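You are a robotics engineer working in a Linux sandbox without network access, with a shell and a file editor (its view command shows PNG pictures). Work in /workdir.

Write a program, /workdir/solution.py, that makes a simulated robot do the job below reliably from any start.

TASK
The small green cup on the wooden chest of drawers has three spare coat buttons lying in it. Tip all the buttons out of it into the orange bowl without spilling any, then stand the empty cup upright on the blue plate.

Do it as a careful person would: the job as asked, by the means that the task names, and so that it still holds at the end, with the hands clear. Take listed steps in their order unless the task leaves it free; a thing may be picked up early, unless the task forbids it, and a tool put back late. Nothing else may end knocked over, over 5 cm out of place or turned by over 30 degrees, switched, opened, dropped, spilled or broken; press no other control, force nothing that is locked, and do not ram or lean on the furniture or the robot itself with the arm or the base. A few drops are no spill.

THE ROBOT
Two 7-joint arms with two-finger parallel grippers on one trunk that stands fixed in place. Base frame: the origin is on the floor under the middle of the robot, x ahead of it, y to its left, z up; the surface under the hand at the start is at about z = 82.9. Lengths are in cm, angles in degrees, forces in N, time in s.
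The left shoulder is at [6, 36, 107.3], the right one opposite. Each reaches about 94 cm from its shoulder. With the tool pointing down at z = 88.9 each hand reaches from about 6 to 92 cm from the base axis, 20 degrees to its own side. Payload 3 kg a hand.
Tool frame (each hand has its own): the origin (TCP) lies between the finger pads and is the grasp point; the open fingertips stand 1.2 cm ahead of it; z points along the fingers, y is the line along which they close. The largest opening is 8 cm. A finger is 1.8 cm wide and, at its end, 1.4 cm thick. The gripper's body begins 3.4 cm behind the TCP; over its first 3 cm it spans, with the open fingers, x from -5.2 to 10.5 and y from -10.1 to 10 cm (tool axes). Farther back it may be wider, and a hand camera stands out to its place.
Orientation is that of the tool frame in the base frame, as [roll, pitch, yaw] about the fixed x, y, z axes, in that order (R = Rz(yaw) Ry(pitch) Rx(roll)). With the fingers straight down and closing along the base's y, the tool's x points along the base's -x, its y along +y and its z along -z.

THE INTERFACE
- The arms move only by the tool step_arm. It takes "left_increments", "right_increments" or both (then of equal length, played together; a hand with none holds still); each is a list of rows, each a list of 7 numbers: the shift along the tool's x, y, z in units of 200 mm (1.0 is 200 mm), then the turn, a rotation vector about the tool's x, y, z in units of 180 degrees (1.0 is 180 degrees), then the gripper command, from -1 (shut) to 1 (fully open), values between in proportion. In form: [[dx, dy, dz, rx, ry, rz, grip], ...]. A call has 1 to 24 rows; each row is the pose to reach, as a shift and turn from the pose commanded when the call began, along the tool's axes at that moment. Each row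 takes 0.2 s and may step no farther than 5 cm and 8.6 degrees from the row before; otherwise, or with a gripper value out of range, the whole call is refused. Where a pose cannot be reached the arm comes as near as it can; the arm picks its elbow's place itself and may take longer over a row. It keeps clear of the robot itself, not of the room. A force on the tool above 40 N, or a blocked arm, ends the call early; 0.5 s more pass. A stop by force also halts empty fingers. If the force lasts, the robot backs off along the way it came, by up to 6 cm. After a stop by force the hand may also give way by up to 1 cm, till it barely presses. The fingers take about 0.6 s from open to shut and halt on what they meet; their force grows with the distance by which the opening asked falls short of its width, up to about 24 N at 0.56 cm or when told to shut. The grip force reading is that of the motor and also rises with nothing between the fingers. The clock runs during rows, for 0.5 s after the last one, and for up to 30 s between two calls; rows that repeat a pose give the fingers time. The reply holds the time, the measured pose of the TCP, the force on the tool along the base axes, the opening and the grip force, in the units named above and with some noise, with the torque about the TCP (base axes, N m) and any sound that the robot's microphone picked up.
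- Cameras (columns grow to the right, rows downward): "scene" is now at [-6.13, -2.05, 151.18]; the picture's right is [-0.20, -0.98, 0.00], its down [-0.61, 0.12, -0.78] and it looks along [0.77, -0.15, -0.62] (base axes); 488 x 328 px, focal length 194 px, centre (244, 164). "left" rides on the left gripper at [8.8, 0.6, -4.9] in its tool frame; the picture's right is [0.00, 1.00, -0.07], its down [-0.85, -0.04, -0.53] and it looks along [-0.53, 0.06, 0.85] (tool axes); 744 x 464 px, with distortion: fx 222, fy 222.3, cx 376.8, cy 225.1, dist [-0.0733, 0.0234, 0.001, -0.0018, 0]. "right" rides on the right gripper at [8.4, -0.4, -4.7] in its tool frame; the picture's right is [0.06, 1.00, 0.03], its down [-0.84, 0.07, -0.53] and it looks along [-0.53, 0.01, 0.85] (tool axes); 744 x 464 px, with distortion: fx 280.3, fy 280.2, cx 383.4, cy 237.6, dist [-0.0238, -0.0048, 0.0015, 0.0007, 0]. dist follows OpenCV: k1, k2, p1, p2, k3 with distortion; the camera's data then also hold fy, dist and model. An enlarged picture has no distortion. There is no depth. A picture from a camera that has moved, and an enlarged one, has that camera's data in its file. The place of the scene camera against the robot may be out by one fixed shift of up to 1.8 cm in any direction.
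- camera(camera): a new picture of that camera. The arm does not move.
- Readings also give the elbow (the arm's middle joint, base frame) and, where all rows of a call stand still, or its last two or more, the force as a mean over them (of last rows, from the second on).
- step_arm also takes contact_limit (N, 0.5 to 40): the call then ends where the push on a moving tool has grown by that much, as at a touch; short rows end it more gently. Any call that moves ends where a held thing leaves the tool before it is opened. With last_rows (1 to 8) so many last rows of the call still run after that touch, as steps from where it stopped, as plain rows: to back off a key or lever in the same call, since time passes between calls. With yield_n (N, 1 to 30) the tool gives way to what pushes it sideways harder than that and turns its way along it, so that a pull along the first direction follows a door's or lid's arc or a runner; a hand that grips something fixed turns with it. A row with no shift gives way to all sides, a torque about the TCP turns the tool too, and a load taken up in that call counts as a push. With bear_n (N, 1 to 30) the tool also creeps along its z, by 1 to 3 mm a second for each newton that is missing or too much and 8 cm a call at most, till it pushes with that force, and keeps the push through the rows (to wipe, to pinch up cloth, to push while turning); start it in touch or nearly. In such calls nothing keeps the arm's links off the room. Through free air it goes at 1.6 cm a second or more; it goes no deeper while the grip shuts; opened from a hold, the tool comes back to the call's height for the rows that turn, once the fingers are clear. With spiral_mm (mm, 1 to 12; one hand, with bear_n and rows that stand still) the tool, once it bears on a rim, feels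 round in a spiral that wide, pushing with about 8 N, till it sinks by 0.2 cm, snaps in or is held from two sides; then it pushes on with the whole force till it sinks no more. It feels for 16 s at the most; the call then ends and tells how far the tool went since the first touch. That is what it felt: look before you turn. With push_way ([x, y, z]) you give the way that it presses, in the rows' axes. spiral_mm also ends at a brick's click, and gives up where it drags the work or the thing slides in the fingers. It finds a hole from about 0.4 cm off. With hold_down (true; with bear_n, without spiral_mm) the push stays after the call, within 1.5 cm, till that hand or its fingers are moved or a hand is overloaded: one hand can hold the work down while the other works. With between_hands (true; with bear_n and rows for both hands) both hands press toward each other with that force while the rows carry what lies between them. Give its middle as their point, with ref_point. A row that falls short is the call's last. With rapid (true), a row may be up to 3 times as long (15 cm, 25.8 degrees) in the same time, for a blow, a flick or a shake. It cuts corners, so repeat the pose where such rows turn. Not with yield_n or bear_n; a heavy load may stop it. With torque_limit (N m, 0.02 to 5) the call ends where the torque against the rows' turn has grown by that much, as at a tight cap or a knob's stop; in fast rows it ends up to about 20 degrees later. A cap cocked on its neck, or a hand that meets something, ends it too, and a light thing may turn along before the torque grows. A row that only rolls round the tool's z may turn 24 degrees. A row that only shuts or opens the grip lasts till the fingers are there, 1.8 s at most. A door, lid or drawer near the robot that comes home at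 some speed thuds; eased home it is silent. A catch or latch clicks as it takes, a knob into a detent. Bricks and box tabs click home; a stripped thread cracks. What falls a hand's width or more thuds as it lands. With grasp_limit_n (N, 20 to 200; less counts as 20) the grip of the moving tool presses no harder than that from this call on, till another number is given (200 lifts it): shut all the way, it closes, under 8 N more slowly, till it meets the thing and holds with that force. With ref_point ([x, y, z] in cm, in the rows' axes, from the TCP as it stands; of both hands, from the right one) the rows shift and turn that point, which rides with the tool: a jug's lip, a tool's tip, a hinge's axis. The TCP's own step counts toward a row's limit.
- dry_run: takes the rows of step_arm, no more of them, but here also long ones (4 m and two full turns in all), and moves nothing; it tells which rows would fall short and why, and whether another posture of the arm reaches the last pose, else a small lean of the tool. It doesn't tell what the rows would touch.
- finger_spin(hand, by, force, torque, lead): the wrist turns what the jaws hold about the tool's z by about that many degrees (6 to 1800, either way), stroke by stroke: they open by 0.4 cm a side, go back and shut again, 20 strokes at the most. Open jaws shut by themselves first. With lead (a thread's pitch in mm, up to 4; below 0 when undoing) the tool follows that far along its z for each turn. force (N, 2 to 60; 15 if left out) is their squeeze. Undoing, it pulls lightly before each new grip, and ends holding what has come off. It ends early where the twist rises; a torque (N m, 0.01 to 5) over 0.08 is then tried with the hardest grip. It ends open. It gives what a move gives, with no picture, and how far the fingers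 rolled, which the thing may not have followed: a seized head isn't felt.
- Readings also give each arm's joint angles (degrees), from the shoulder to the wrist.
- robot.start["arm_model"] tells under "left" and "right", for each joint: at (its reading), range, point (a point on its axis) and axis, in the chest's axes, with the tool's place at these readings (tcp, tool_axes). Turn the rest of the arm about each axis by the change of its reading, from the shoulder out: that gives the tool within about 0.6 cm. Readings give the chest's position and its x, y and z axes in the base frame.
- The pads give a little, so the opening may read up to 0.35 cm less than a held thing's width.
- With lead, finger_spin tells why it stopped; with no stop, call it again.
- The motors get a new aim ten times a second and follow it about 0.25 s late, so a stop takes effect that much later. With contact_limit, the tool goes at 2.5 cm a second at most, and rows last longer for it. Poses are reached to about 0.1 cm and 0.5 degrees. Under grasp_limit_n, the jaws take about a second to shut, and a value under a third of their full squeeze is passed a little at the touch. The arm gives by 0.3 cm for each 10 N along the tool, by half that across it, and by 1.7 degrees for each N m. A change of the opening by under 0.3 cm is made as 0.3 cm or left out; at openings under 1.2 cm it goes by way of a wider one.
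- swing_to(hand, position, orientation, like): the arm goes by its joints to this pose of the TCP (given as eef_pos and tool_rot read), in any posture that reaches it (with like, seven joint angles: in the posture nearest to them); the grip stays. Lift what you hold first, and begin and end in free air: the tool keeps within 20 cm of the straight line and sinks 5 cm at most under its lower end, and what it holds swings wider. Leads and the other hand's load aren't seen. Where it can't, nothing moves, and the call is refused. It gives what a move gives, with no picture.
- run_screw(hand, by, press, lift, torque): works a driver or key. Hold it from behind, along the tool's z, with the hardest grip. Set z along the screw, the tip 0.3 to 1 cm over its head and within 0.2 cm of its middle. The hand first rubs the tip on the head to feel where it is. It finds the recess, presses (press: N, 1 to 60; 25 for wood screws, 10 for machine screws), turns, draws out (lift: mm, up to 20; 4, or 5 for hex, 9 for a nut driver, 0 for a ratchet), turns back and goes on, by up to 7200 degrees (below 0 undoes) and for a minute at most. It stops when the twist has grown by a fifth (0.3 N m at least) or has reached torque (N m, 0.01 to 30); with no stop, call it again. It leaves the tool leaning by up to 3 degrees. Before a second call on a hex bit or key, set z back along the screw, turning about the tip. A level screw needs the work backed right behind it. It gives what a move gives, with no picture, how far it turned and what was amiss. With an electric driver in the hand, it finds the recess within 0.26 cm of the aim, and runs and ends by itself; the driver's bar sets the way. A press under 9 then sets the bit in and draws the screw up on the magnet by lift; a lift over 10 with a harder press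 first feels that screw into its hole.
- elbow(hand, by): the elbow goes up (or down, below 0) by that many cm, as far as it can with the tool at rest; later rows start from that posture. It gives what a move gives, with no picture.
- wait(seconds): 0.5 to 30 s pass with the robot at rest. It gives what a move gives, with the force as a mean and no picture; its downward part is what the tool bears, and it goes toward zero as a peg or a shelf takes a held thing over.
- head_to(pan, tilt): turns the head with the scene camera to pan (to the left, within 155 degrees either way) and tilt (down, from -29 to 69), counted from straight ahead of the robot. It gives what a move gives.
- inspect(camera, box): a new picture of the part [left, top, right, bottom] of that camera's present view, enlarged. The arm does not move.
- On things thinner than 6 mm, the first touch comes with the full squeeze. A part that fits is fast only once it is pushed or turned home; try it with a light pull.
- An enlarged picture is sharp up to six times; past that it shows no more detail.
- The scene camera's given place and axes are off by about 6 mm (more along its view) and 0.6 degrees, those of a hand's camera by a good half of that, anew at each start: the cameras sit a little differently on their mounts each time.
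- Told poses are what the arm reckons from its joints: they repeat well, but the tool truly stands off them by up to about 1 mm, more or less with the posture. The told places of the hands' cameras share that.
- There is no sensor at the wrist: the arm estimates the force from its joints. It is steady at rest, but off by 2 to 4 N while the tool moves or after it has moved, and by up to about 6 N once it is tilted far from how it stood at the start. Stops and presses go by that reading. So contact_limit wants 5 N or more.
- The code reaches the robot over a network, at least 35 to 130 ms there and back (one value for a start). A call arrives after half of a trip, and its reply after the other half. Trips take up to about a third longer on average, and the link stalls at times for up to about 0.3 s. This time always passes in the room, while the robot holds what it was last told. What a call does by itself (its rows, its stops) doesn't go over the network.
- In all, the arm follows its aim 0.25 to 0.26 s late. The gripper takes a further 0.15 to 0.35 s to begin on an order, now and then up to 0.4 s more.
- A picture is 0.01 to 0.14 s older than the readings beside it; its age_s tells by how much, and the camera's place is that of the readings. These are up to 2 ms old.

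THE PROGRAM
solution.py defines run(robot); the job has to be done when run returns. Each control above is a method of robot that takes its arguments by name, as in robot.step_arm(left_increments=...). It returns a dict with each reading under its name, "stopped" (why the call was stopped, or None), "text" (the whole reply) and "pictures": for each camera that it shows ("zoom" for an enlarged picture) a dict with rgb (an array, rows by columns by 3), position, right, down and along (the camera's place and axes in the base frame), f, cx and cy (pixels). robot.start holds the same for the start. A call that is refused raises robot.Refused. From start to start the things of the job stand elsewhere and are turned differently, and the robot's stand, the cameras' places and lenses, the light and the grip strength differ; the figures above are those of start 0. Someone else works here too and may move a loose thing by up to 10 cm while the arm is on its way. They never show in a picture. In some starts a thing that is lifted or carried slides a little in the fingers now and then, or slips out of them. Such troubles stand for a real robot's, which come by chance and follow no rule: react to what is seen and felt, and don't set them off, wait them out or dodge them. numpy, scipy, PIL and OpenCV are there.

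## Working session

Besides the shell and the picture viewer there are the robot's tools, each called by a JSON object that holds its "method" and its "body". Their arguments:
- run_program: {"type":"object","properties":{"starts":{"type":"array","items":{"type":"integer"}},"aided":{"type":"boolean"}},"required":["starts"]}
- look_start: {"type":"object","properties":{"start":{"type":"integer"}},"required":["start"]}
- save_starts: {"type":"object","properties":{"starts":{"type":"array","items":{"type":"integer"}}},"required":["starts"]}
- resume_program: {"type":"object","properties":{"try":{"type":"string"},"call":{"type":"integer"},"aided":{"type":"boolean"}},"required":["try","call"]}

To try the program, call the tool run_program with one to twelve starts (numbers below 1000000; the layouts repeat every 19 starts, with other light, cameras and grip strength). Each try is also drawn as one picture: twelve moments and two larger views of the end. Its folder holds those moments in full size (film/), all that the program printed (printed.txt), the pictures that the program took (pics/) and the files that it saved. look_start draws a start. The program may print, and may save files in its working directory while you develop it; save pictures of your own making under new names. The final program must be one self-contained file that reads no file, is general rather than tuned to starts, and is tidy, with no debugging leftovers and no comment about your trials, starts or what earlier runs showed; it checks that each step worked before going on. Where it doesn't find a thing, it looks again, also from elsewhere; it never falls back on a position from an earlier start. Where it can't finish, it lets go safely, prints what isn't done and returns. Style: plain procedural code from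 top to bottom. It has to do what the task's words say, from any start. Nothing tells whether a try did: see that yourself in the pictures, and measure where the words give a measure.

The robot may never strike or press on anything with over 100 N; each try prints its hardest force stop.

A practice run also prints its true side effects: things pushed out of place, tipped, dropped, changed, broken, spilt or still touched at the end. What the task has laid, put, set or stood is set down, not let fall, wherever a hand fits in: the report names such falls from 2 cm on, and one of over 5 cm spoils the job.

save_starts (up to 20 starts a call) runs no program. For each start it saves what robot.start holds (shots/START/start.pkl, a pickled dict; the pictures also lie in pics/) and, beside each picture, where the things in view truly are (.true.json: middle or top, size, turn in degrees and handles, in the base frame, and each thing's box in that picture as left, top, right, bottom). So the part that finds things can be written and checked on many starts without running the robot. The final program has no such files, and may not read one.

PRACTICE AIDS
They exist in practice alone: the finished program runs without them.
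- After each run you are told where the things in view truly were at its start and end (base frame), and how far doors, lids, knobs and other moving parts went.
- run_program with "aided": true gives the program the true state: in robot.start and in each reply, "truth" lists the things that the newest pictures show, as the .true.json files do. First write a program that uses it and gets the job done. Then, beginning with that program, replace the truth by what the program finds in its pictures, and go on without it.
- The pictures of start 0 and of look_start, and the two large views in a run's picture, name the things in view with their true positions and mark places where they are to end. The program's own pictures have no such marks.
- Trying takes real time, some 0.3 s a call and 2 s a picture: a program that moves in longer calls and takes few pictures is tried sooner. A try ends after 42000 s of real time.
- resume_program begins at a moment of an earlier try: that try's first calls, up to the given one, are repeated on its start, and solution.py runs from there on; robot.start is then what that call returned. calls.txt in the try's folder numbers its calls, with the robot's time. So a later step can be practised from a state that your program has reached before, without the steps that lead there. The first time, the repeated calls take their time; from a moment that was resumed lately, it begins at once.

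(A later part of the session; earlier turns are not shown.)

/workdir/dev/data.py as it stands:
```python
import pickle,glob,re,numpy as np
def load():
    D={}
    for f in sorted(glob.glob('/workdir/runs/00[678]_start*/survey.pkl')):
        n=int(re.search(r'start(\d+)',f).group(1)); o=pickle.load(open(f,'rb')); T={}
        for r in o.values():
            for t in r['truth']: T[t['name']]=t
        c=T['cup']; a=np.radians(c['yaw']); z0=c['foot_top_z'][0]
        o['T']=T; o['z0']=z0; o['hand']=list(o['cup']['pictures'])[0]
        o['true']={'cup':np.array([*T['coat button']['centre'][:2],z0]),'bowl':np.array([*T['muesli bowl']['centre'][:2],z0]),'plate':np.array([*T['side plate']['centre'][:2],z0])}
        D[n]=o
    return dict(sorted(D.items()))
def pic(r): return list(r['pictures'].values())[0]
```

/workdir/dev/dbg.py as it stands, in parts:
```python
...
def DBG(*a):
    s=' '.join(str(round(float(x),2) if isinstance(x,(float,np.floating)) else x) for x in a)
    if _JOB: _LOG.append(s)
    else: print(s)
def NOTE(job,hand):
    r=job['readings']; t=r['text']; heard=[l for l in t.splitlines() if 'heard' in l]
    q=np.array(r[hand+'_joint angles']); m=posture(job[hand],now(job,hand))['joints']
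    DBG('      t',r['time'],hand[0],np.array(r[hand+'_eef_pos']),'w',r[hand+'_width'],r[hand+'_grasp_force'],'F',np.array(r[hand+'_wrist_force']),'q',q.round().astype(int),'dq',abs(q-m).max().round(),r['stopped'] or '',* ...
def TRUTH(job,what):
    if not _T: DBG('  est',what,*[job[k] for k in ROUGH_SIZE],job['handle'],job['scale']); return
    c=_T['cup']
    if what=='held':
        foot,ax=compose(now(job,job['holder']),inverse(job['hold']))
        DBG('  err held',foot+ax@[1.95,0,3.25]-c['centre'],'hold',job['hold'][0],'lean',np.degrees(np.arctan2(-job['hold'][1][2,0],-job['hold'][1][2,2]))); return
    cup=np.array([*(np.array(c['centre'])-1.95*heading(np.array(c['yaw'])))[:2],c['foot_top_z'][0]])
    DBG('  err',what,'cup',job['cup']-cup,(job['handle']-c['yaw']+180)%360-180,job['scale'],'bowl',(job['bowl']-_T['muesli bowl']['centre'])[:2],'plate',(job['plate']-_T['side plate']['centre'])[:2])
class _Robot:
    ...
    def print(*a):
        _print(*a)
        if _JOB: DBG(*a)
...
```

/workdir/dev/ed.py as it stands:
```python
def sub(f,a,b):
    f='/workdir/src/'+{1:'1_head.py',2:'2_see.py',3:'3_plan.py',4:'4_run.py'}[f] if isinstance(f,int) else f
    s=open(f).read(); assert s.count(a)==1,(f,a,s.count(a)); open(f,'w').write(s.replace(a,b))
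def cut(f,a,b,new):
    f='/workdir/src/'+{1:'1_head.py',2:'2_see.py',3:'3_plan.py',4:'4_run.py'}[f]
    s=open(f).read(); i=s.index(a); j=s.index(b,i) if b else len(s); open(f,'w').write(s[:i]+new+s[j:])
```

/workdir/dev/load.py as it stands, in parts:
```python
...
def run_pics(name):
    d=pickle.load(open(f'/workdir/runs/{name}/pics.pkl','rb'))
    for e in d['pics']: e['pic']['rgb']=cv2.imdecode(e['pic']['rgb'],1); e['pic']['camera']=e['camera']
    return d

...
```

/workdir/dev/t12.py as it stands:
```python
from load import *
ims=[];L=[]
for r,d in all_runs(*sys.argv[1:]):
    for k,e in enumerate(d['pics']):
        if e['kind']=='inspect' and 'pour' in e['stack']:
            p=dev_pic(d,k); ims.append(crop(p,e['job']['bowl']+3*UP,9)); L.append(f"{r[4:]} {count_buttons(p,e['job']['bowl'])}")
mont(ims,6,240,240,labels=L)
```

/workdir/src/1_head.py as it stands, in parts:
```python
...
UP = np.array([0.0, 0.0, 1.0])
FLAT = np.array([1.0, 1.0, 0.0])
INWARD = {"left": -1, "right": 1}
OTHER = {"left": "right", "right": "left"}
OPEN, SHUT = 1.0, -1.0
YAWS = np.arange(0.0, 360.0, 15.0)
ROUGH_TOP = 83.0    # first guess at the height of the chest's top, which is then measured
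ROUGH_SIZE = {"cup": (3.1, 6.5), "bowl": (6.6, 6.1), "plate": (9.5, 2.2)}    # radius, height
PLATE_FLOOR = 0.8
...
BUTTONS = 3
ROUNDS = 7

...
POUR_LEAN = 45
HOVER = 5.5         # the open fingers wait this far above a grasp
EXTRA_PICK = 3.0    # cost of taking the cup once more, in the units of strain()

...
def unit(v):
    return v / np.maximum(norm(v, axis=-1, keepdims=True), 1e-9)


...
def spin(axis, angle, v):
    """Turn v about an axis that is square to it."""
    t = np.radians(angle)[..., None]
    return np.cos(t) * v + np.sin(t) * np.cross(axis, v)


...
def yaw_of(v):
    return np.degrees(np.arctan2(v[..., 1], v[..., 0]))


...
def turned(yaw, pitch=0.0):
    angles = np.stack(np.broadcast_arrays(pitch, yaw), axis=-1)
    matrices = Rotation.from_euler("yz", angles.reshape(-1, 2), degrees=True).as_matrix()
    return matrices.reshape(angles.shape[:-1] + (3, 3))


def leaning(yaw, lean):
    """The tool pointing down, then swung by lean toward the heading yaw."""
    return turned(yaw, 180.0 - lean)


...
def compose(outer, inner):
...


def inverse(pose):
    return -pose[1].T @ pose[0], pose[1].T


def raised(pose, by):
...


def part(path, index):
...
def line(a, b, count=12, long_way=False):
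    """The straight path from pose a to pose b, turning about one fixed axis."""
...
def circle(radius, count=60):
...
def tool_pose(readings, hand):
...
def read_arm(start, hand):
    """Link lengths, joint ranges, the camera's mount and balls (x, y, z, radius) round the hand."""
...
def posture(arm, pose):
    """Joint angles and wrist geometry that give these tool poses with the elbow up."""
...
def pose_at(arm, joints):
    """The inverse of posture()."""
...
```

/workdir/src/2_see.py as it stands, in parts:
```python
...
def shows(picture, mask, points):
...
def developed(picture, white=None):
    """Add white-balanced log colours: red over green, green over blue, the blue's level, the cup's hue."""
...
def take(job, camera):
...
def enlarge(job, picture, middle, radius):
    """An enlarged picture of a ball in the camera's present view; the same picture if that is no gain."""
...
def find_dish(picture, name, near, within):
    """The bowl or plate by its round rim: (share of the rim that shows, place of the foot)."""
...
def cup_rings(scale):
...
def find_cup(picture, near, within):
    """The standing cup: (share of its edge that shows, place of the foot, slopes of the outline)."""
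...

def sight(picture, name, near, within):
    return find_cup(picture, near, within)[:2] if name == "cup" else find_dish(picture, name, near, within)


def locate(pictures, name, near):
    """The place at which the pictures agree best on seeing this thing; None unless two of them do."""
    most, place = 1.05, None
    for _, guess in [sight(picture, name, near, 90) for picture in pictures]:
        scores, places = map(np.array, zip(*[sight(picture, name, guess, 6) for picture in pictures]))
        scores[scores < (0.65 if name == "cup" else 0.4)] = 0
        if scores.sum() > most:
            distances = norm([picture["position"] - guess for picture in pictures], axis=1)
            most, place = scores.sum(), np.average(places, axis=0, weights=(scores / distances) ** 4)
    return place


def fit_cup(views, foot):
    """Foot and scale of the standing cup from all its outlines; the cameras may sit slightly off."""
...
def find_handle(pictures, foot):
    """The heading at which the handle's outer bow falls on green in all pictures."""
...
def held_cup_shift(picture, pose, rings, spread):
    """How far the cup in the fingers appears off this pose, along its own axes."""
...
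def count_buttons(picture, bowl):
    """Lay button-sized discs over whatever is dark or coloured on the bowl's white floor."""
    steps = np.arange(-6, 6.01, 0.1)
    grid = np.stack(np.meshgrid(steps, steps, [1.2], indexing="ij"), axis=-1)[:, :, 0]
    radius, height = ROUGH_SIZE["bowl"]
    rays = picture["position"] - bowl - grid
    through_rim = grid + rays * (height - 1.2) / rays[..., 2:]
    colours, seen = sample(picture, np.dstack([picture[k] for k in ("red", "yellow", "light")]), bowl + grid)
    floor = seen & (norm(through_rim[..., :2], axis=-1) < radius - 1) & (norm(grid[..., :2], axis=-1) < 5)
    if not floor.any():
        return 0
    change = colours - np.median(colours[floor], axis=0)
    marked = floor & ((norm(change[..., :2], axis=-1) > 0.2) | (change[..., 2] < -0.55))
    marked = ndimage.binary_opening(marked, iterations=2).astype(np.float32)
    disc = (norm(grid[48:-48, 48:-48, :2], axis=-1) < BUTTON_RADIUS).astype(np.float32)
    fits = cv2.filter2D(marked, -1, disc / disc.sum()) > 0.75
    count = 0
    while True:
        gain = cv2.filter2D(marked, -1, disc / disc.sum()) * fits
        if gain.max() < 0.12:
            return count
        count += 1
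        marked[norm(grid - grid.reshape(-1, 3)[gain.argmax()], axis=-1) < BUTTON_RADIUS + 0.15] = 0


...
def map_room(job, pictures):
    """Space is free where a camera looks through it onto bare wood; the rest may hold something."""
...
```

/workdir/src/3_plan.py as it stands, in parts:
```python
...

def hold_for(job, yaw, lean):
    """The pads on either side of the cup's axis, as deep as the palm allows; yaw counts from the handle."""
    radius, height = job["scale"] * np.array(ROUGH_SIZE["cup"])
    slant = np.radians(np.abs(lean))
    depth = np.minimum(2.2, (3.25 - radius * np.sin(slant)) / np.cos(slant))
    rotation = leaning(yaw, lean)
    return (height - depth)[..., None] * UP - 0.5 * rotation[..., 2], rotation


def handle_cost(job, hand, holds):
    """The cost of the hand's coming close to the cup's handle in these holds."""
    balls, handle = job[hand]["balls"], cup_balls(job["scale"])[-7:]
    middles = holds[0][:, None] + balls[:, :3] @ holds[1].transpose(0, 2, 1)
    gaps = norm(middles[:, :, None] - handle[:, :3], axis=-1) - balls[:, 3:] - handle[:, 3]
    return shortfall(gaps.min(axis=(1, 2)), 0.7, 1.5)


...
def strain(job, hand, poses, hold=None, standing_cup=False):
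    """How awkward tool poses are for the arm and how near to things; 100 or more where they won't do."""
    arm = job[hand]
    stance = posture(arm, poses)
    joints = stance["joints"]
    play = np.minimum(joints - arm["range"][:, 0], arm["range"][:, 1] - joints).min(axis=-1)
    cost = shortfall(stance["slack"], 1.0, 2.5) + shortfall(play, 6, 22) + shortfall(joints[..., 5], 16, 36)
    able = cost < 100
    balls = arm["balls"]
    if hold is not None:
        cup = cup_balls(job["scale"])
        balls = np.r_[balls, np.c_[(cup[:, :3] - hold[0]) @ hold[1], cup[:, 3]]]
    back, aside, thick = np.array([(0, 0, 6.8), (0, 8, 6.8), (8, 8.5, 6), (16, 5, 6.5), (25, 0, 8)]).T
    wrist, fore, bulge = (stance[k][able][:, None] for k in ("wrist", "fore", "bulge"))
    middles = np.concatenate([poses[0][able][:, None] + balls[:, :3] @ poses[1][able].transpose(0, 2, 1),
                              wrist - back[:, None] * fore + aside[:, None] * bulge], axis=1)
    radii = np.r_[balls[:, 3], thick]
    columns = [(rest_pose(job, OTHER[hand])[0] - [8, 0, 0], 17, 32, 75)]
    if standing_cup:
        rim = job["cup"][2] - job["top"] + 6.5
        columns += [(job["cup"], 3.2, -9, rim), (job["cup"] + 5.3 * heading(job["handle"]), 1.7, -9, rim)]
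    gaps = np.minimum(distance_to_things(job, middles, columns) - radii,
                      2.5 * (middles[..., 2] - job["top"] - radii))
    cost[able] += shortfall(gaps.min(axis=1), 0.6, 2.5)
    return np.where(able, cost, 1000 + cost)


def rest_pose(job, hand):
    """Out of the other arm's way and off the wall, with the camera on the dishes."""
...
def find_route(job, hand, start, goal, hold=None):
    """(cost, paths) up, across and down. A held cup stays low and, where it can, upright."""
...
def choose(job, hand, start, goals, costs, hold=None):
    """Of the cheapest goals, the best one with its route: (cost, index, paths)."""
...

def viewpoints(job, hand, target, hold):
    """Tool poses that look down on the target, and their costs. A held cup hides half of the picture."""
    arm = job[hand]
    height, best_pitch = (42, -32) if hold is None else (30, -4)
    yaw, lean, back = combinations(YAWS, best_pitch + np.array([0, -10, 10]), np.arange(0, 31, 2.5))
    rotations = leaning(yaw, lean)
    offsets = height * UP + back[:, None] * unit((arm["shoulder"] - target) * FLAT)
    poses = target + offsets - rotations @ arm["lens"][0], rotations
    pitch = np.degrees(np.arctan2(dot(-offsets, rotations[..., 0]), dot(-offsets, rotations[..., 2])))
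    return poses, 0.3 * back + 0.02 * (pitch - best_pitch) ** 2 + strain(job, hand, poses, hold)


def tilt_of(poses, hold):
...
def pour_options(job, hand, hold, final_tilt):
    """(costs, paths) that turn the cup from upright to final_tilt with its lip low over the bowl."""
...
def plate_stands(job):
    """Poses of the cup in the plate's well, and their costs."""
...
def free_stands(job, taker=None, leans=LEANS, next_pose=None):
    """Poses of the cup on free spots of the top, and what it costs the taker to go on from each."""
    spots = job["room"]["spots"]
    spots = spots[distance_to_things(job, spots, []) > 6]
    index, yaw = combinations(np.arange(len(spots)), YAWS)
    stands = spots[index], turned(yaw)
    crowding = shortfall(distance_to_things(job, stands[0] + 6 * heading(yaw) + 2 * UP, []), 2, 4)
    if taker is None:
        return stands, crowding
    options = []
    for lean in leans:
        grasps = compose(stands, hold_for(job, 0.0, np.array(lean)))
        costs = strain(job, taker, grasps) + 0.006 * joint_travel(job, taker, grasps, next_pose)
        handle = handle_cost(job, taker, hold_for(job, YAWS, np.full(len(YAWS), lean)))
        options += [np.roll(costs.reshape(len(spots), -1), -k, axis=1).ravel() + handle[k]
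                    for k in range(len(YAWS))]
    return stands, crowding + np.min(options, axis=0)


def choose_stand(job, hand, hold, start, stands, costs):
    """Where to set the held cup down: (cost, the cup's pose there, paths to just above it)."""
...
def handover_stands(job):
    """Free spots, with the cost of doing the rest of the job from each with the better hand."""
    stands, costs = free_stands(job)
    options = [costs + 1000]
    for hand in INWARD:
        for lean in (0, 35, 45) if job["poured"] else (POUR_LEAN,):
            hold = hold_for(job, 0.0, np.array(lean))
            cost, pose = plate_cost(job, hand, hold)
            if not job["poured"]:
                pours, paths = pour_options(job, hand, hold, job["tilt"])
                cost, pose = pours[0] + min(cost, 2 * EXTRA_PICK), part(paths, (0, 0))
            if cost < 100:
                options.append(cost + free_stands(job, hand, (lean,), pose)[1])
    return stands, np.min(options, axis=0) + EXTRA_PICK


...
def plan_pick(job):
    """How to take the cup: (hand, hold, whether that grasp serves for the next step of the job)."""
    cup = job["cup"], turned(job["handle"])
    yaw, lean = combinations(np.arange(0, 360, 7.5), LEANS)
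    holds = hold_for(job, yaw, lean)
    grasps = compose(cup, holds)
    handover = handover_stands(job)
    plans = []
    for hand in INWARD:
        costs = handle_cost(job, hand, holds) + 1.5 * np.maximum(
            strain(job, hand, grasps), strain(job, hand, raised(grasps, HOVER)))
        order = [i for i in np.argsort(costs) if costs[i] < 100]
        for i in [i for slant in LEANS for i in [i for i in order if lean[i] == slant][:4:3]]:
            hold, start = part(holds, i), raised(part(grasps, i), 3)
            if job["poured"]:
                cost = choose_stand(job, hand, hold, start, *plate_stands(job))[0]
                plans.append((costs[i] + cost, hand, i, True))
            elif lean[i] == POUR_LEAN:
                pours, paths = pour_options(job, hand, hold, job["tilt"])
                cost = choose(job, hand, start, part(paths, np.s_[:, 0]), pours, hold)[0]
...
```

View /workdir/pics/a.png

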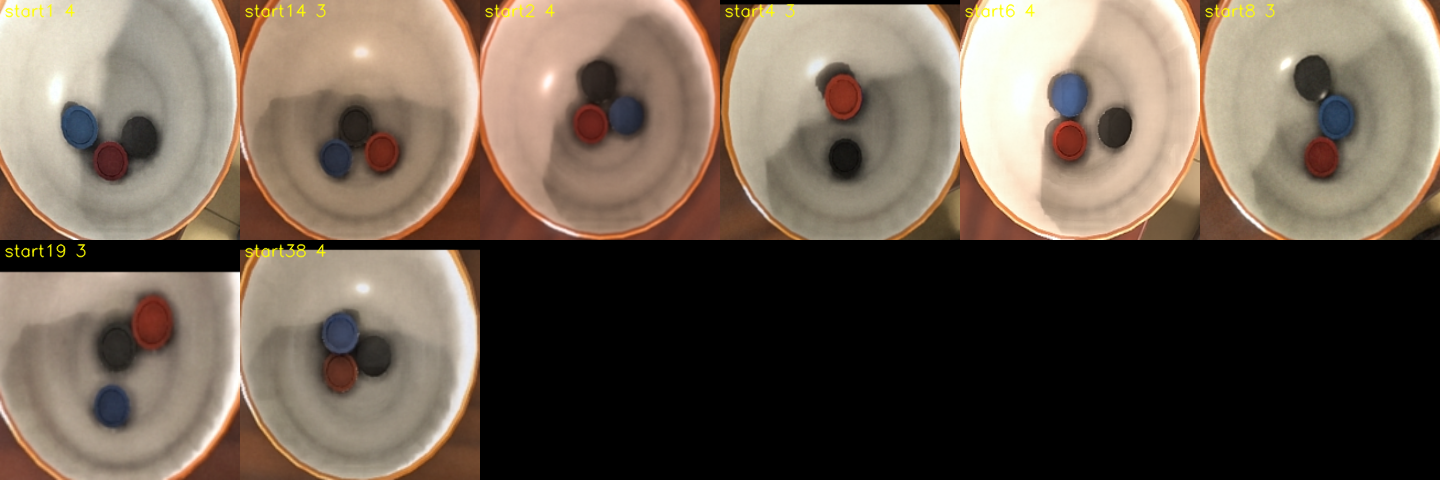

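```bash
cd /workdir && cat > src/4_run.py <<'E'
# ---------------------------------------------------------------- moving

def now(job, hand):
    return tool_pose(job["readings"], hand)


def hold_of(job, hand):
    return job["hold"] if job["holder"] == hand else None


def take_readings(job, reply):
    """Keep a move's reply, make sure that a held cup is still there, and tell why the move was stopped."""
    job["readings"], hand = reply, job["holder"]
    NOTE(job)
    if hand and abs(reply[hand + "_width"] - 2 * job["scale"] * ROUGH_SIZE["cup"][0]) > 0.8:
        job["holder"] = None
        raise RuntimeError("the cup is not between the fingers")
    return reply["stopped"]


def glide(job, hand, goal, step, **options):
    """A short straight move in rows of that many cm; returns why it was stopped, or None."""
    place, rotation = now(job, hand)
    count = int(np.clip(norm(goal[0] - place) / step, 3, 23)) + 1
    places, rotations = part(line((place, rotation), goal, count + 1), np.s_[1:])
    rows = np.c_[(places - place) @ rotation / 20, Rotation.from_matrix(rotation.T @ rotations).as_rotvec() / np.pi,
                 np.full(count, SHUT if job["holder"] == hand else OPEN)]
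    return take_readings(job, job["robot"].step_arm(**{hand + "_increments": rows.tolist()}, **options))


def set_fingers(job, hand, holder):
    job["holder"] = holder
    glide(job, hand, now(job, hand), 1.0)


def swing(job, hand, joints):
    place, rotation = pose_at(job[hand], joints)
    angles = Rotation.from_matrix(rotation).as_euler("xyz", degrees=True)
    stopped = take_readings(job, job["robot"].swing_to(hand=hand, position=place.tolist(),
                                                       orientation=angles.tolist(), like=joints.tolist()))
    if stopped or norm(now(job, hand)[0] - place) > 1.5:
        raise RuntimeError(stopped or "the arm fell short of its aim")


def one_swing_will_do(arm, joints):
    """Whether turning all joints evenly from the first posture to the last keeps the hand on the path."""
    chord = joints[-1] - joints[0]
    shares = np.clip((joints - joints[0]) @ chord / max(chord @ chord, 1e-9), 0, 1)
    path, swung = pose_at(arm, joints), pose_at(arm, joints[0] + shares[:, None] * chord)
    errors = norm(swung[0] - path[0], axis=1) + 7 * norm(swung[1] - path[1], axis=(1, 2))
    return errors.max() < 1.0 and abs(chord).max() < 100


def follow(job, hand, paths):
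    """Follow the paths in as few swings as will do, so that the arm keeps the planned posture."""
    joints = np.concatenate([posture(job[hand], path)["joints"] for path in paths])
    while len(joints) > 1:
        count = next(n for n in range(len(joints), 1, -1) if n == 2 or one_swing_will_do(job[hand], joints[:n]))
        joints = joints[count - 1:]
        swing(job, hand, joints[0])


def go_to(job, hand, goal):
    cost, paths = find_route(job, hand, now(job, hand), goal, hold_of(job, hand))
    if cost >= 100:
        raise RuntimeError("there is no clear way for the arm")
    follow(job, hand, paths)


def park(job, hand):
    if norm(now(job, hand)[0] - rest_pose(job, hand)[0]) > 4:
        go_to(job, hand, rest_pose(job, hand))


def look_from_above(job, hand, name, height):
    park(job, OTHER[hand])
    hold = hold_of(job, hand)
    paths = choose(job, hand, now(job, hand), *viewpoints(job, hand, job[name], height, hold), hold)[2]
    if paths is not None:
        follow(job, hand, paths)
    return take(job, hand)


# ---------------------------------------------------------------- looking the job over

def stands_on_plate(job):
    return norm((job["cup"] - job["plate"])[:2]) < 3.0


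def find_things(job):
    """Rough places of cup, bowl and plate; while one is missing, the head and hands look from elsewhere."""
    for pan in (None, 0, -35, 35):
        if pan is not None:
            take_readings(job, job["robot"].head_to(pan=pan, tilt=40))
            for hand, side in INWARD.items():
                place = spin(UP, pan / 3, np.array([42.0, -24.0 * side, 0.0])) + (job["top"] + 44) * UP
                swing(job, hand, posture(job[hand], (place, leaning(pan, 0.0)))["joints"])
        pictures = [take(job, camera) for camera in ("left", "right", "scene")]
        found = {name: locate(pictures, name, np.array([70.0, 0.0, job["top"]]), 90) for name in ROUGH_SIZE}
        missing = [name for name, place in found.items() if place is None]
        if not missing:
            job.update(found)
            job["cup"][2] += PLATE_FLOOR * stands_on_plate(job)
            return pictures
        DBG("MISSING", missing)
    raise RuntimeError("not found: " + ", ".join(missing))


def measure_cup(job, pictures, tolerance):
    """Refine the cup's place and handle with more pictures, and with them the height of the top."""
    sightings = [(picture, *find_cup(picture, job["cup"], 13)) for picture in pictures]
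    DBG("  cup sightings", [(round(m, 2), round(norm(f - job["cup"]), 2)) for _, m, f, _ in sightings])
    views = [(picture, slopes) for picture, share, foot, slopes in sightings
             if share > 0.4 and norm(foot - job["cup"]) < tolerance]
    if not views:
        raise RuntimeError("the cup is no longer where it was")
    job["cup views"] += views
    foot, job["scale"] = fit_cup(job["cup views"], job["cup"])
    job["top"] += foot[2] - job["cup"][2]
    job["bowl"][2] = job["plate"][2] = job["top"]
    job["cup"], job["handle"] = foot, find_handle([picture for picture, _ in job["cup views"]], foot)


def survey(job):
    """Find the three things, look at each from above and map the top."""
    job["views"], job["cup views"] = [], []
    *pictures, scene = find_things(job)
    measure_cup(job, pictures, 4.0)
    map_room(job, pictures)
    for name in ("plate", "bowl", "cup"):
        picture = look_from_above(job, "left" if job[name][1] > 0 else "right", name, 42)
        if name == "cup":
            measure_cup(job, [enlarge(job, picture, job["cup"] + 3 * UP, 10)], 2.5)
        else:
            share, place = find_dish(picture, name, job[name], 14)
            if share < 0.5 or norm(place - job[name]) > 4.0:
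                raise RuntimeError(f"the {name} is no longer where it was")
            job[name] = place
        map_room(job, [picture])
    job["scene error"] = np.median([sight(scene, name, job[name], 6)[1] - job[name] for name in ROUGH_SIZE], axis=0)
    TRUTH(job, "survey")


def seems_moved(job, hand, name):
    """Look past the working arm: does wood show where the dish should be, or the dish elsewhere?"""
    radius, height = ROUGH_SIZE[name]
    for camera, foot in ((OTHER[hand], job[name]), ("scene", job[name] + job["scene error"])):
        picture = take(job, camera)
        bare = shows(picture, picture["red"] > 0.2, foot + circle(radius - 2) + height * UP).mean()
        share, place = find_dish(picture, name, foot, 14)
        DBG("  recheck", name, camera, bare, share, norm(place - foot))
        if bare > 0.13 or (share > 0.65 and norm(place - foot) > 3):
            return True
    return False


def find_again(job, hand, name):
    """Find a dish anew while the cup is in the hand; True if it has indeed been moved."""
    pictures = [look_from_above(job, hand, name, 34), take(job, OTHER[hand]), take(job, "scene")]
    before, place = job[name], locate(pictures, name, job[name], 15)
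    if place is None:
        raise RuntimeError(f"the {name} is not in view")
    job[name] = place
    DBG("FOUND AGAIN", name, place - before)
    return norm(place - before) > 1.5


def slide_of_cup(job, hand):
    """Look at the cup in the fingers and bring the hold up to date; returns how far it has slid in all."""
    cup = compose(now(job, hand), inverse(job["first hold"]))
    shift = held_cup_shift(take(job, hand), cup, job["held rings"], np.array([0.25, 0.25, 1.0]))
    job["hold"] = raised(job["first hold"], max(-shift[2], 0))
    DBG("  slide", shift)
    TRUTH(job, "held")
    return -shift[2]


# ---------------------------------------------------------------- handling the cup

def pick_up(job, hand, hold):
    park(job, OTHER[hand])
    go_to(job, hand, raised(compose((job["cup"], turned(job["handle"])), hold), HOVER))
    measure_cup(job, [take(job, hand)], 1.8)
    map_room(job, [])
    TRUTH(job, "hover")
    cup = job["cup"], turned(job["handle"])
    grasp = compose(cup, hold)
    glide(job, hand, raised(grasp, 4.8), 1.0)
    glide(job, hand, grasp, 0.35, contact_limit=8)
    if norm(now(job, hand)[0] - grasp[0]) > 0.8:
        raise RuntimeError("the hand touched something on its way down to the cup")
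    job["hold"] = job["first hold"] = hold
    set_fingers(job, hand, holder=hand)
    rings = cup_rings(job["scale"])
    job["held rings"] = rings + held_cup_shift(take(job, hand), compose(now(job, hand), inverse(hold)), rings, 0.4)
    glide(job, hand, raised(now(job, hand), LIFT), 0.5)
    if slide_of_cup(job, hand) > 0.6:
        raise RuntimeError("the cup has slid in the fingers")


def bring_over_bowl(job, hand, final_tilt):
    """Carry the cup to where the tipping begins; returns the path of the tipping."""
    unsure = True
    for _ in range(4):
        costs, paths = pour_options(job, hand, job["hold"], final_tilt)
        _, index, route = choose(job, hand, now(job, hand), part(paths, np.s_[:, 0]), costs, job["hold"])
        if route is None:
            break
        DBG("  pour cost", _, costs[index])
        follow(job, hand, route)
        if slide_of_cup(job, hand) > 1.0:
            raise RuntimeError("the cup has slid in the fingers")
        if not (unsure and seems_moved(job, hand, "bowl")):
            return part(paths, index)
        unsure = find_again(job, hand, "bowl")
    return None


def pour(job, hand):
    """Tip the cup step by step and count what has arrived; if a button is missing, tip it farther."""
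    for final_tilt in TILTS:
        path = bring_over_bowl(job, hand, final_tilt)
        if path is None:
            break
        tilts = tilt_of(path, job["hold"])
        follow(job, hand, [part(path, tilts < 97)])
        for joints in posture(job[hand], part(path, tilts >= 97))["joints"]:
            swing(job, hand, joints)
            DBG("  tilt", tilt_of(now(job, hand), job["hold"]), job["readings"]["text"].count("thud"))
        take_readings(job, job["robot"].wait(seconds=1.0))
        job["poured"] = True
        follow(job, hand, [part(part(path, tilts > 45), np.s_[::-1])])
        picture = enlarge(job, look_from_above(job, hand, "bowl", 25), job["bowl"] + UP, 6)
        job["buttons"] = count_buttons(picture, job["bowl"])
        DBG("  buttons", job["buttons"])
        if job["buttons"] >= BUTTONS:
            break


def bring_to_stand(job, hand, stands, costs):
    _, stand, route = choose_stand(job, hand, job["hold"], now(job, hand), stands, costs)
    if route is not None:
        DBG("  stand cost", _, stand[0])
        follow(job, hand, route)
    return route is not None


def bring_over_plate(job, hand):
    unsure = True
    for _ in range(4):
        if not bring_to_stand(job, hand, *plate_stands(job)):
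            break
        if not (unsure and seems_moved(job, hand, "plate")):
            return True
        unsure = find_again(job, hand, "plate")
    return False


def height_of_cup(job, hand):
    return compose(now(job, hand), inverse(job["hold"]))[0][2] - job["top"]


def set_down(job, hand):
    """Lower the cup until it is felt to stand, then open the fingers."""
    slide_of_cup(job, hand)
    landing = raised(now(job, hand), -height_of_cup(job, hand))
    if height_of_cup(job, hand) > 2.5:
        glide(job, hand, raised(landing, 2.2), 0.5, contact_limit=10)
    touched = glide(job, hand, raised(landing, -1.8), 0.2, contact_limit=6)
    DBG("  touch", bool(touched), height_of_cup(job, hand))
    if not touched:
        raise RuntimeError("the cup found no support")
    set_fingers(job, hand, holder=None)


def handle_cup(job):
    """Take the cup once and do as much of the job as that grasp allows."""
    hand, hold, direct = plan_pick(job)
    pick_up(job, hand, hold)
    if direct and not job["poured"]:
        pour(job, hand)
    if not (direct and job["poured"] and bring_over_plate(job, hand)):
        if not bring_to_stand(job, hand, *handover_stands(job)):
            raise RuntimeError("there is no spot from which to go on with the cup")
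    set_down(job, hand)


def withdraw(job):
    """Put the cup down if it is still held, and draw both hands back."""
    hand = job["holder"]
    if hand:
        if height_of_cup(job, hand) > LIFT + 0.3:
            bring_to_stand(job, hand, *free_stands(job))
        set_down(job, hand)
    for hand in INWARD:
        if job["readings"][hand + "_width"] < 7:
            set_fingers(job, hand, holder=None)
        if now(job, hand)[0][2] < job["top"] + 13:
            glide(job, hand, raised(now(job, hand), HOVER + 1), 1.2)
        if job["room"]:
            park(job, hand)


def attempt(step, job):
    try:
        step(job)
    except (RuntimeError, job["robot"].Refused) as trouble:
        print("Trouble:", trouble)
        return False
    return True


def run(robot):
    job = {"robot": robot, "readings": robot.start, "top": ROUGH_TOP, "room": None,
           "holder": None, "poured": False, "buttons": 0}
    job.update({hand: read_arm(robot.start, hand) for hand in INWARD})
    for _ in range(ROUNDS):
        surveyed = attempt(survey, job)
        done = surveyed and job["poured"] and stands_on_plate(job)
        if surveyed and not done:
            attempt(handle_cup, job)
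        attempt(withdraw, job)
        if done or job["holder"]:
            break
    print("Done" if done else "Not done", job["buttons"])
E
cd dev && python - <<'E'
from ed import *
sub(1,'HOVER = 5.5         # the open fingers wait this far above a grasp\n','TILTS = (142, 155)  # how far the cup is tipped at first, and if a button is still missing then\nHOVER = 6.0         # the open fingers wait this far above a grasp\nLIFT = 2.0          # the grasp is checked at this height\n')
sub(1,'ROUNDS = 7','ROUNDS = 9')
sub(2,'def locate(pictures, name, near):','def locate(pictures, name, near, within):')
sub(2,'sight(picture, name, near, 90)','sight(picture, name, near, within)')
sub(2,'(0.65 if name == "cup" else 0.4)','(0.6 if name == "cup" else 0.4)')
sub(2,'(norm(change[..., :2], axis=-1) > 0.2) | (change[..., 2] < -0.55)','(norm(change[..., :2], axis=-1) > 0.3) | (change[..., 2] < -0.7)')
sub(2,'gain.max() < 0.12','gain.max() < 0.3')
sub(3,'''def viewpoints(job, hand, target, hold):''','''def viewpoints(job, hand, target, height, hold):''')
sub(3,'''    arm = job[hand]
    height, best_pitch = (42, -32) if hold is None else (30, -4)
''','''    arm, best_pitch = job[hand], -32 if hold is None else -6
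''')
cut(3,'def hold_for(','def handle_cost(','''def hold_for(job, hand, yaw, lean):
    """The pads on either side of the cup's axis, as deep as palm and camera allow; yaw counts from the handle."""
    radius, height = job["scale"] * np.array(ROUGH_SIZE["cup"])
    slant, rotation, balls = np.radians(np.abs(lean)), leaning(yaw, lean), job[hand]["balls"]
    depth = np.minimum(3.0, (3.55 - radius * np.sin(slant)) / np.cos(slant))
    lowest = (rotation[..., 2, :] @ (balls[:, :3] - 0.5 * UP).T - balls[:, 3]).min(axis=-1)
    return np.maximum(height - depth, 1.0 - lowest)[..., None] * UP - 0.5 * rotation[..., 2], rotation


''')
s=open('/workdir/src/3_plan.py').read()
s=s.replace('compose(stands, hold_for(job, 0.0','compose(stands, hold_for(job, taker, 0.0').replace('hold_for(job, YAWS','hold_for(job, taker, YAWS').replace('hold = hold_for(job, 0.0','hold = hold_for(job, hand, 0.0').replace('job["tilt"]','TILTS[0]')
s=s.replace('''    holds = hold_for(job, yaw, lean)
    grasps = compose(cup, holds)
    handover = handover_stands(job)
    plans = []
    for hand in INWARD:
''','''    handover = handover_stands(job)
    plans = []
    for hand in INWARD:
        holds = hold_for(job, hand, yaw, lean)
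        grasps = compose(cup, holds)
''')
open('/workdir/src/3_plan.py','w').write(s)
s=open('dbg.py').read()
s=s.replace("def NOTE(job,hand):\n","def NOTE(job):\n    hand=__import__('sys')._getframe(2).f_locals.get('hand','right')\n")
open('dbg.py','w').write(s)
E
python t12.py 009 010 011; cat > plan_test.py <<'E'
from load import *
import load
def mk(o):
    job={h:read_arm(o['start'],h) for h in INWARD}; job.update(o['true']); job.update(top=o['z0'],handle=np.array(o['T']['cup']['yaw']),scale=1.0,views=[],poured=False)
    map_room(job,[developed(p) for p in [o['start']['pictures'][h] for h in INWARD]+[pic(o['muesli bowl']),pic(o['cup'])]]); return job
def mkrun(r,n=0):
    d=run_pics(r); P=d['pics']; ends=[k for k,e in enumerate(P) if e['kind']=='inspect' and 'survey' in e['stack']]
    k=ends[n]; a=max(i for i in range(k) if 'find_things' in P[i]['stack'])-2
    job={h:read_arm(d['start'],h) for h in INWARD}; job.update(P[min(k+1,len(P)-1)]['job']); job['views']=[]
    map_room(job,[developed(e['pic']) for e in P[a:k] if e['camera']!='scene' and e['kind']=='camera']); return job
def sim(job,v=True):
    out=[]; say=DBG if v else lambda *a:0
    for leg in range(4):
        t=time.time(); hand,hold,direct=plan_pick(job); g=compose((job['cup'],turned(job['handle'])),hold); pose=raised(g,LIFT)
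        J=lambda p:posture(job[hand],p)['joints'][[1,3,4,5,6]].round().astype(int)
        S1=lambda p,h=None:strain(job,hand,(p[0][None],p[1][None]),h)[0]
        Z=lambda route:route[1][0][:,2].max()-job['top']
        out.append(f"{hand[0].upper()}{np.degrees(np.arctan2(-hold[1][2,0],-hold[1][2,2])):.0f}({S1(g):.1f},{time.time()-t:.0f}s)")
        if direct and not job['poured']:
            c,paths=pour_options(job,hand,hold,TILTS[0]); cost,i,route=choose(job,hand,pose,part(paths,np.s_[:,0]),c,hold); P=part(paths,i)
            cup=compose(part(P,-1),inverse(hold)); up=cup[1][:,2]; lip=cup[0]+6.5*up+3.1*unit(up[2]*up-UP)-job['bowl']
            out.append(f"pour[{cost:.1f}/{c[i]:.1f} lead {-lip@unit(up*FLAT):.1f} off {norm(lip[:2]):.1f} z {lip[2]:.1f} tilt {tilt_of(part(P,-1),hold):.0f} h{Z(route):.0f}]")
            job['poured']=True; pose=part(P,8)
        cost=np.inf
        if job['poured'] and direct: cost,st,route=choose_stand(job,hand,hold,pose,*plate_stands(job))
        if cost<100: out.append(f"plate[{cost:.1f} off {norm((st[0]-job['plate'])[:2]):.1f} h{Z(route):.0f}]"); return ' '.join(out)
        cost,st,route=choose_stand(job,hand,hold,pose,*handover_stands(job))
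        if st is None: return ' '.join(out)+' NOSTAGE'
        out.append(f"stage[{cost:.1f} {st[0][0]:.0f},{st[0][1]:.0f} h{Z(route):.0f}]")
        job['cup']=st[0]+np.random.randn(3)*.3*FLAT; job['handle']=yaw_of(st[1][:,0])+np.random.randn()*4
    return ' '.join(out)+' LOOP'
if __name__=='__main__':
    D=__import__('data').load(); load.DBG=lambda *a:0; np.random.seed(0)
    for n in sys.argv[1:]:
        job=mk(D[int(n)]) if n.isdigit() else mkrun(n.split(':')[0],int((n+':0').split(':')[1]))
        try: print(n,sim(job),flush=True)
        except RuntimeError as e: print(n,'FAIL',e)
E
(python plan_test.py 0 1 2 3 4 5 6 7 8 9 > /tmp/a.txt &  python plan_test.py 10 11 12 13 14 15 16 17 18 010_start3:1 > /tmp/b.txt; wait); cat /tmp/a.txt /tmp/b.txt
```

```text
Traceback (most recent call last):
  File "/workdir/dev/plan_test.py", line 36, in <module>
    try: print(n,sim(job),flush=True)
         ~~~~~^^^^^^^^^^^^^^^^^^^^^^^
TypeError: print() got an unexpected keyword argument 'flush'
Traceback (most recent call last):
  File "/workdir/dev/plan_test.py", line 36, in <module>
    try: print(n,sim(job),flush=True)
         ~~~~~^^^^^^^^^^^^^^^^^^^^^^^
TypeError: print() got an unexpected keyword argument 'flush'
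```

```bash
cd /workdir/dev && sed -i 's/,flush=True//' plan_test.py && sed -i 's/shortfall(joints\[..., 5\], 16, 36)/shortfall(joints[..., 5], 12, 28)/' ../src/3_plan.py && cat > pt.sh <<'E'
(python plan_test.py 0 1 2 3 4 5 6 7 8 9 > /tmp/a.txt &  python plan_test.py 10 11 12 13 14 15 16 17 18 010_start3:1 > /tmp/b.txt; wait); cat /tmp/a.txt /tmp/b.txt
E
bash pt.sh
```

```text
0 R45(0.0,6s) pour[4.7/4.4 lead 2.0 off 2.0 z 11.0 tilt 142 h14] plate[5.4 off 1.0 h14]
1 R45(0.0,5s) pour[6.3/5.0 lead 2.0 off 2.0 z 11.5 tilt 142 h14] plate[3.3 off 0.0 h14]
2 R45(0.0,2s) pour[6.2/5.8 lead 2.0 off 2.0 z 11.3 tilt 142 h14] plate[3.0 off 1.0 h14]
3 L45(0.2,2s) stage[11.4 72,16 h10] R45(0.0,4s) pour[6.0/5.5 lead 2.0 off 2.0 z 11.5 tilt 142 h14] plate[4.1 off 1.0 h14]
4 L45(1.6,3s) pour[4.7/4.4 lead 2.0 off 2.0 z 11.3 tilt 142 h14] stage[7.7 85,-3 h17] R-50(0.0,2s) plate[1.3 off 0.0 h11]
5 R45(0.4,2s) pour[5.4/4.4 lead 2.0 off 2.0 z 11.2 tilt 142 h14] plate[4.8 off 1.0 h14]
6 R45(0.0,5s) pour[5.4/4.5 lead 2.0 off 2.0 z 11.4 tilt 142 h14] plate[4.4 off 1.0 h14]
7 L-20(0.0,2s) stage[11.1 68,23 h8] R45(0.2,3s) pour[5.1/4.4 lead 2.0 off 2.0 z 11.1 tilt 142 h14] plate[4.1 off 1.0 h14]
8 L20(0.0,3s) stage[12.0 78,-3 h11] R45(0.4,4s) pour[5.6/5.0 lead 2.0 off 2.0 z 11.5 tilt 142 h14] plate[3.9 off 1.0 h17]
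9 L20(0.2,2s) stage[11.4 81,1 h8] L45(120.9,4s) pour[4.8/4.3 lead 2.0 off 2.0 z 11.0 tilt 142 h14] plate[5.6 off 1.0 h14]
10 R45(0.0,3s) pour[4.9/4.2 lead 2.0 off 2.0 z 11.1 tilt 142 h14] plate[4.3 off 1.0 h14]
11 FAIL no clear way to take the cup and go on with it
12 R45(0.0,3s) pour[8.5/6.7 lead 2.0 off 2.0 z 11.3 tilt 141 h14] plate[5.0 off 1.0 h17]
13 L45(0.1,4s) pour[5.0/4.6 lead 2.0 off 2.0 z 11.4 tilt 142 h14] stage[6.7 67,-16 h17] R-50(0.0,4s) plate[1.1 off 0.0 h11]
14 R45(0.0,4s) pour[4.7/4.3 lead 2.0 off 2.0 z 11.1 tilt 142 h14] plate[4.4 off 1.0 h14]
15 L0(0.1,2s) stage[12.5 71,19 h8] R45(0.0,3s) pour[4.4/4.2 lead 2.0 off 2.0 z 11.2 tilt 142 h14] plate[4.7 off 1.0 h14]
16 L-20(0.1,4s) stage[13.7 72,-2 h14] R45(0.0,3s) pour[5.8/5.1 lead 2.0 off 2.0 z 11.5 tilt 142 h14] plate[4.1 off 1.0 h17]
17 L20(0.1,1s) stage[11.2 86,26 h8] L45(0.8,2s) pour[4.8/4.4 lead 2.0 off 2.0 z 11.3 tilt 142 h14] plate[3.7 off 1.0 h14]
18 L-20(0.0,3s) stage[11.3 71,18 h8] R45(0.0,3s) pour[5.1/4.9 lead 2.0 off 2.0 z 10.9 tilt 142 h14] plate[5.4 off 1.0 h14]
010_start3:1 R45(0.0,3s) pour[5.5/5.0 lead 2.0 off 2.0 z 11.5 tilt 142 h14] plate[4.4 off 1.0 h17]
```

```bash
cd /workdir/dev && cat > t13.py <<'E'
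from plan_test import *
import data
D=data.load(); job=mk(D[11])
print(job['room']['origin'],job['room']['axes'][:,0],(job['bowl']-job['room']['origin'])@job['room']['axes'])
for hand in INWARD:
    hold=hold_for(job,hand,0.0,np.array(45))
    for tilt in (142,134):
      c,paths=pour_options(job,hand,hold,tilt)
      for i in (0,):
        P=part(paths,i); st=posture(job[hand],P)
        print(hand,tilt,c[i],'\n strain',strain(job,hand,P,hold)[::2].round(),'\n slack',st['slack'][::2].round(1),'\n tilt',tilt_of(P,hold)[::2].round(),'\n q',st['joints'][::6,4:].round().tolist(),P[0][::12].round(1).tolist())
E
python t13.py
```

```text
[ 23.19 -94.59  82.2 ] [ 1.   -0.05 -0.  ] [65.13 93.89  0.  ]
left 142 1289.6234019575954 
 strain [1157. 1129. 1112. 1108. 1123. 1161. 1228. 1266. 1251. 1239. 1202. 1142. 1110.] 
 slack [ 0.1  0.6  0.8  0.9  0.7  0.1 -0.9 -1.5 -1.2 -1.  -0.5  0.4  1.4] 
 tilt [  0.  12.  25.  37.  49.  61.  73.  85.  97. 109. 120. 131. 141.] 
 q [[45.0, 57.0, -75.0], [18.0, 37.0, -85.0], [-23.0, 22.0, -78.0], [-97.0, 15.0, -37.0], [-159.0, 33.0, -7.0]] [[86.2, -0.6, 98.8], [91.9, -3.0, 98.8], [89.3, -3.7, 98.8]]
left 134 1305.6491798664058 
 strain [   0.    0.    1.    1.    3. 1160. 1265. 1277. 1250. 1220. 1188. 1154. 1132.] 
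 slack [ 3.7  3.6  3.3  2.5  1.4  0.1 -1.5 -1.6 -1.2 -0.8 -0.3  0.2  0.5] 
 tilt [  0.  13.  26.  39.  52.  64.  77.  89. 100. 111. 121. 129. 134.] 
 q [[37.0, 24.0, -49.0], [-9.0, 22.0, -45.0], [-47.0, 25.0, -49.0], [-95.0, 20.0, -42.0], [-151.0, 20.0, -27.0]] [[86.1, -0.7, 98.8], [92.2, -3.3, 98.8], [89.7, -3.1, 98.8]]
right 142 1163.8465935894658 
 strain [1126.    4.    2.    1.    0.    2. 1142. 1154. 1142. 1127. 1105.    3.    5.] 
 slack [7.4 6.6 5.6 4.5 3.3 1.9 0.4 0.2 0.4 0.6 0.9 1.4 1.8] 
 tilt [  0.  13.  26.  39.  52.  65.  78.  91. 103. 114. 125. 134. 141.] 
 q [[-21.0, 8.0, 23.0], [-65.0, 22.0, 27.0], [-83.0, 33.0, 2.0], [-119.0, 35.0, -3.0], [-156.0, 38.0, -9.0]] [[85.8, -6.4, 96.3], [93.5, -6.5, 96.3], [91.8, -3.9, 96.3]]
right 134 1152.1690845641572 
 strain [1109.    3.    2.    1.    0.    1. 1121. 1142. 1133. 1119. 1102.    3.    5.] 
 slack [7.  6.4 5.6 4.6 3.4 2.1 0.7 0.4 0.5 0.7 1.  1.3 1.5] 
 tilt [  0.  13.  26.  39.  51.  64.  76.  88. 100. 111. 120. 128. 133.] 
 q [[32.0, 11.0, -38.0], [67.0, 22.0, -30.0], [84.0, 29.0, -3.0], [118.0, 28.0, 6.0], [156.0, 26.0, 10.0]] [[85.8, -6.5, 96.3], [91.5, -2.2, 96.3], [91.7, -4.7, 96.3]]
```

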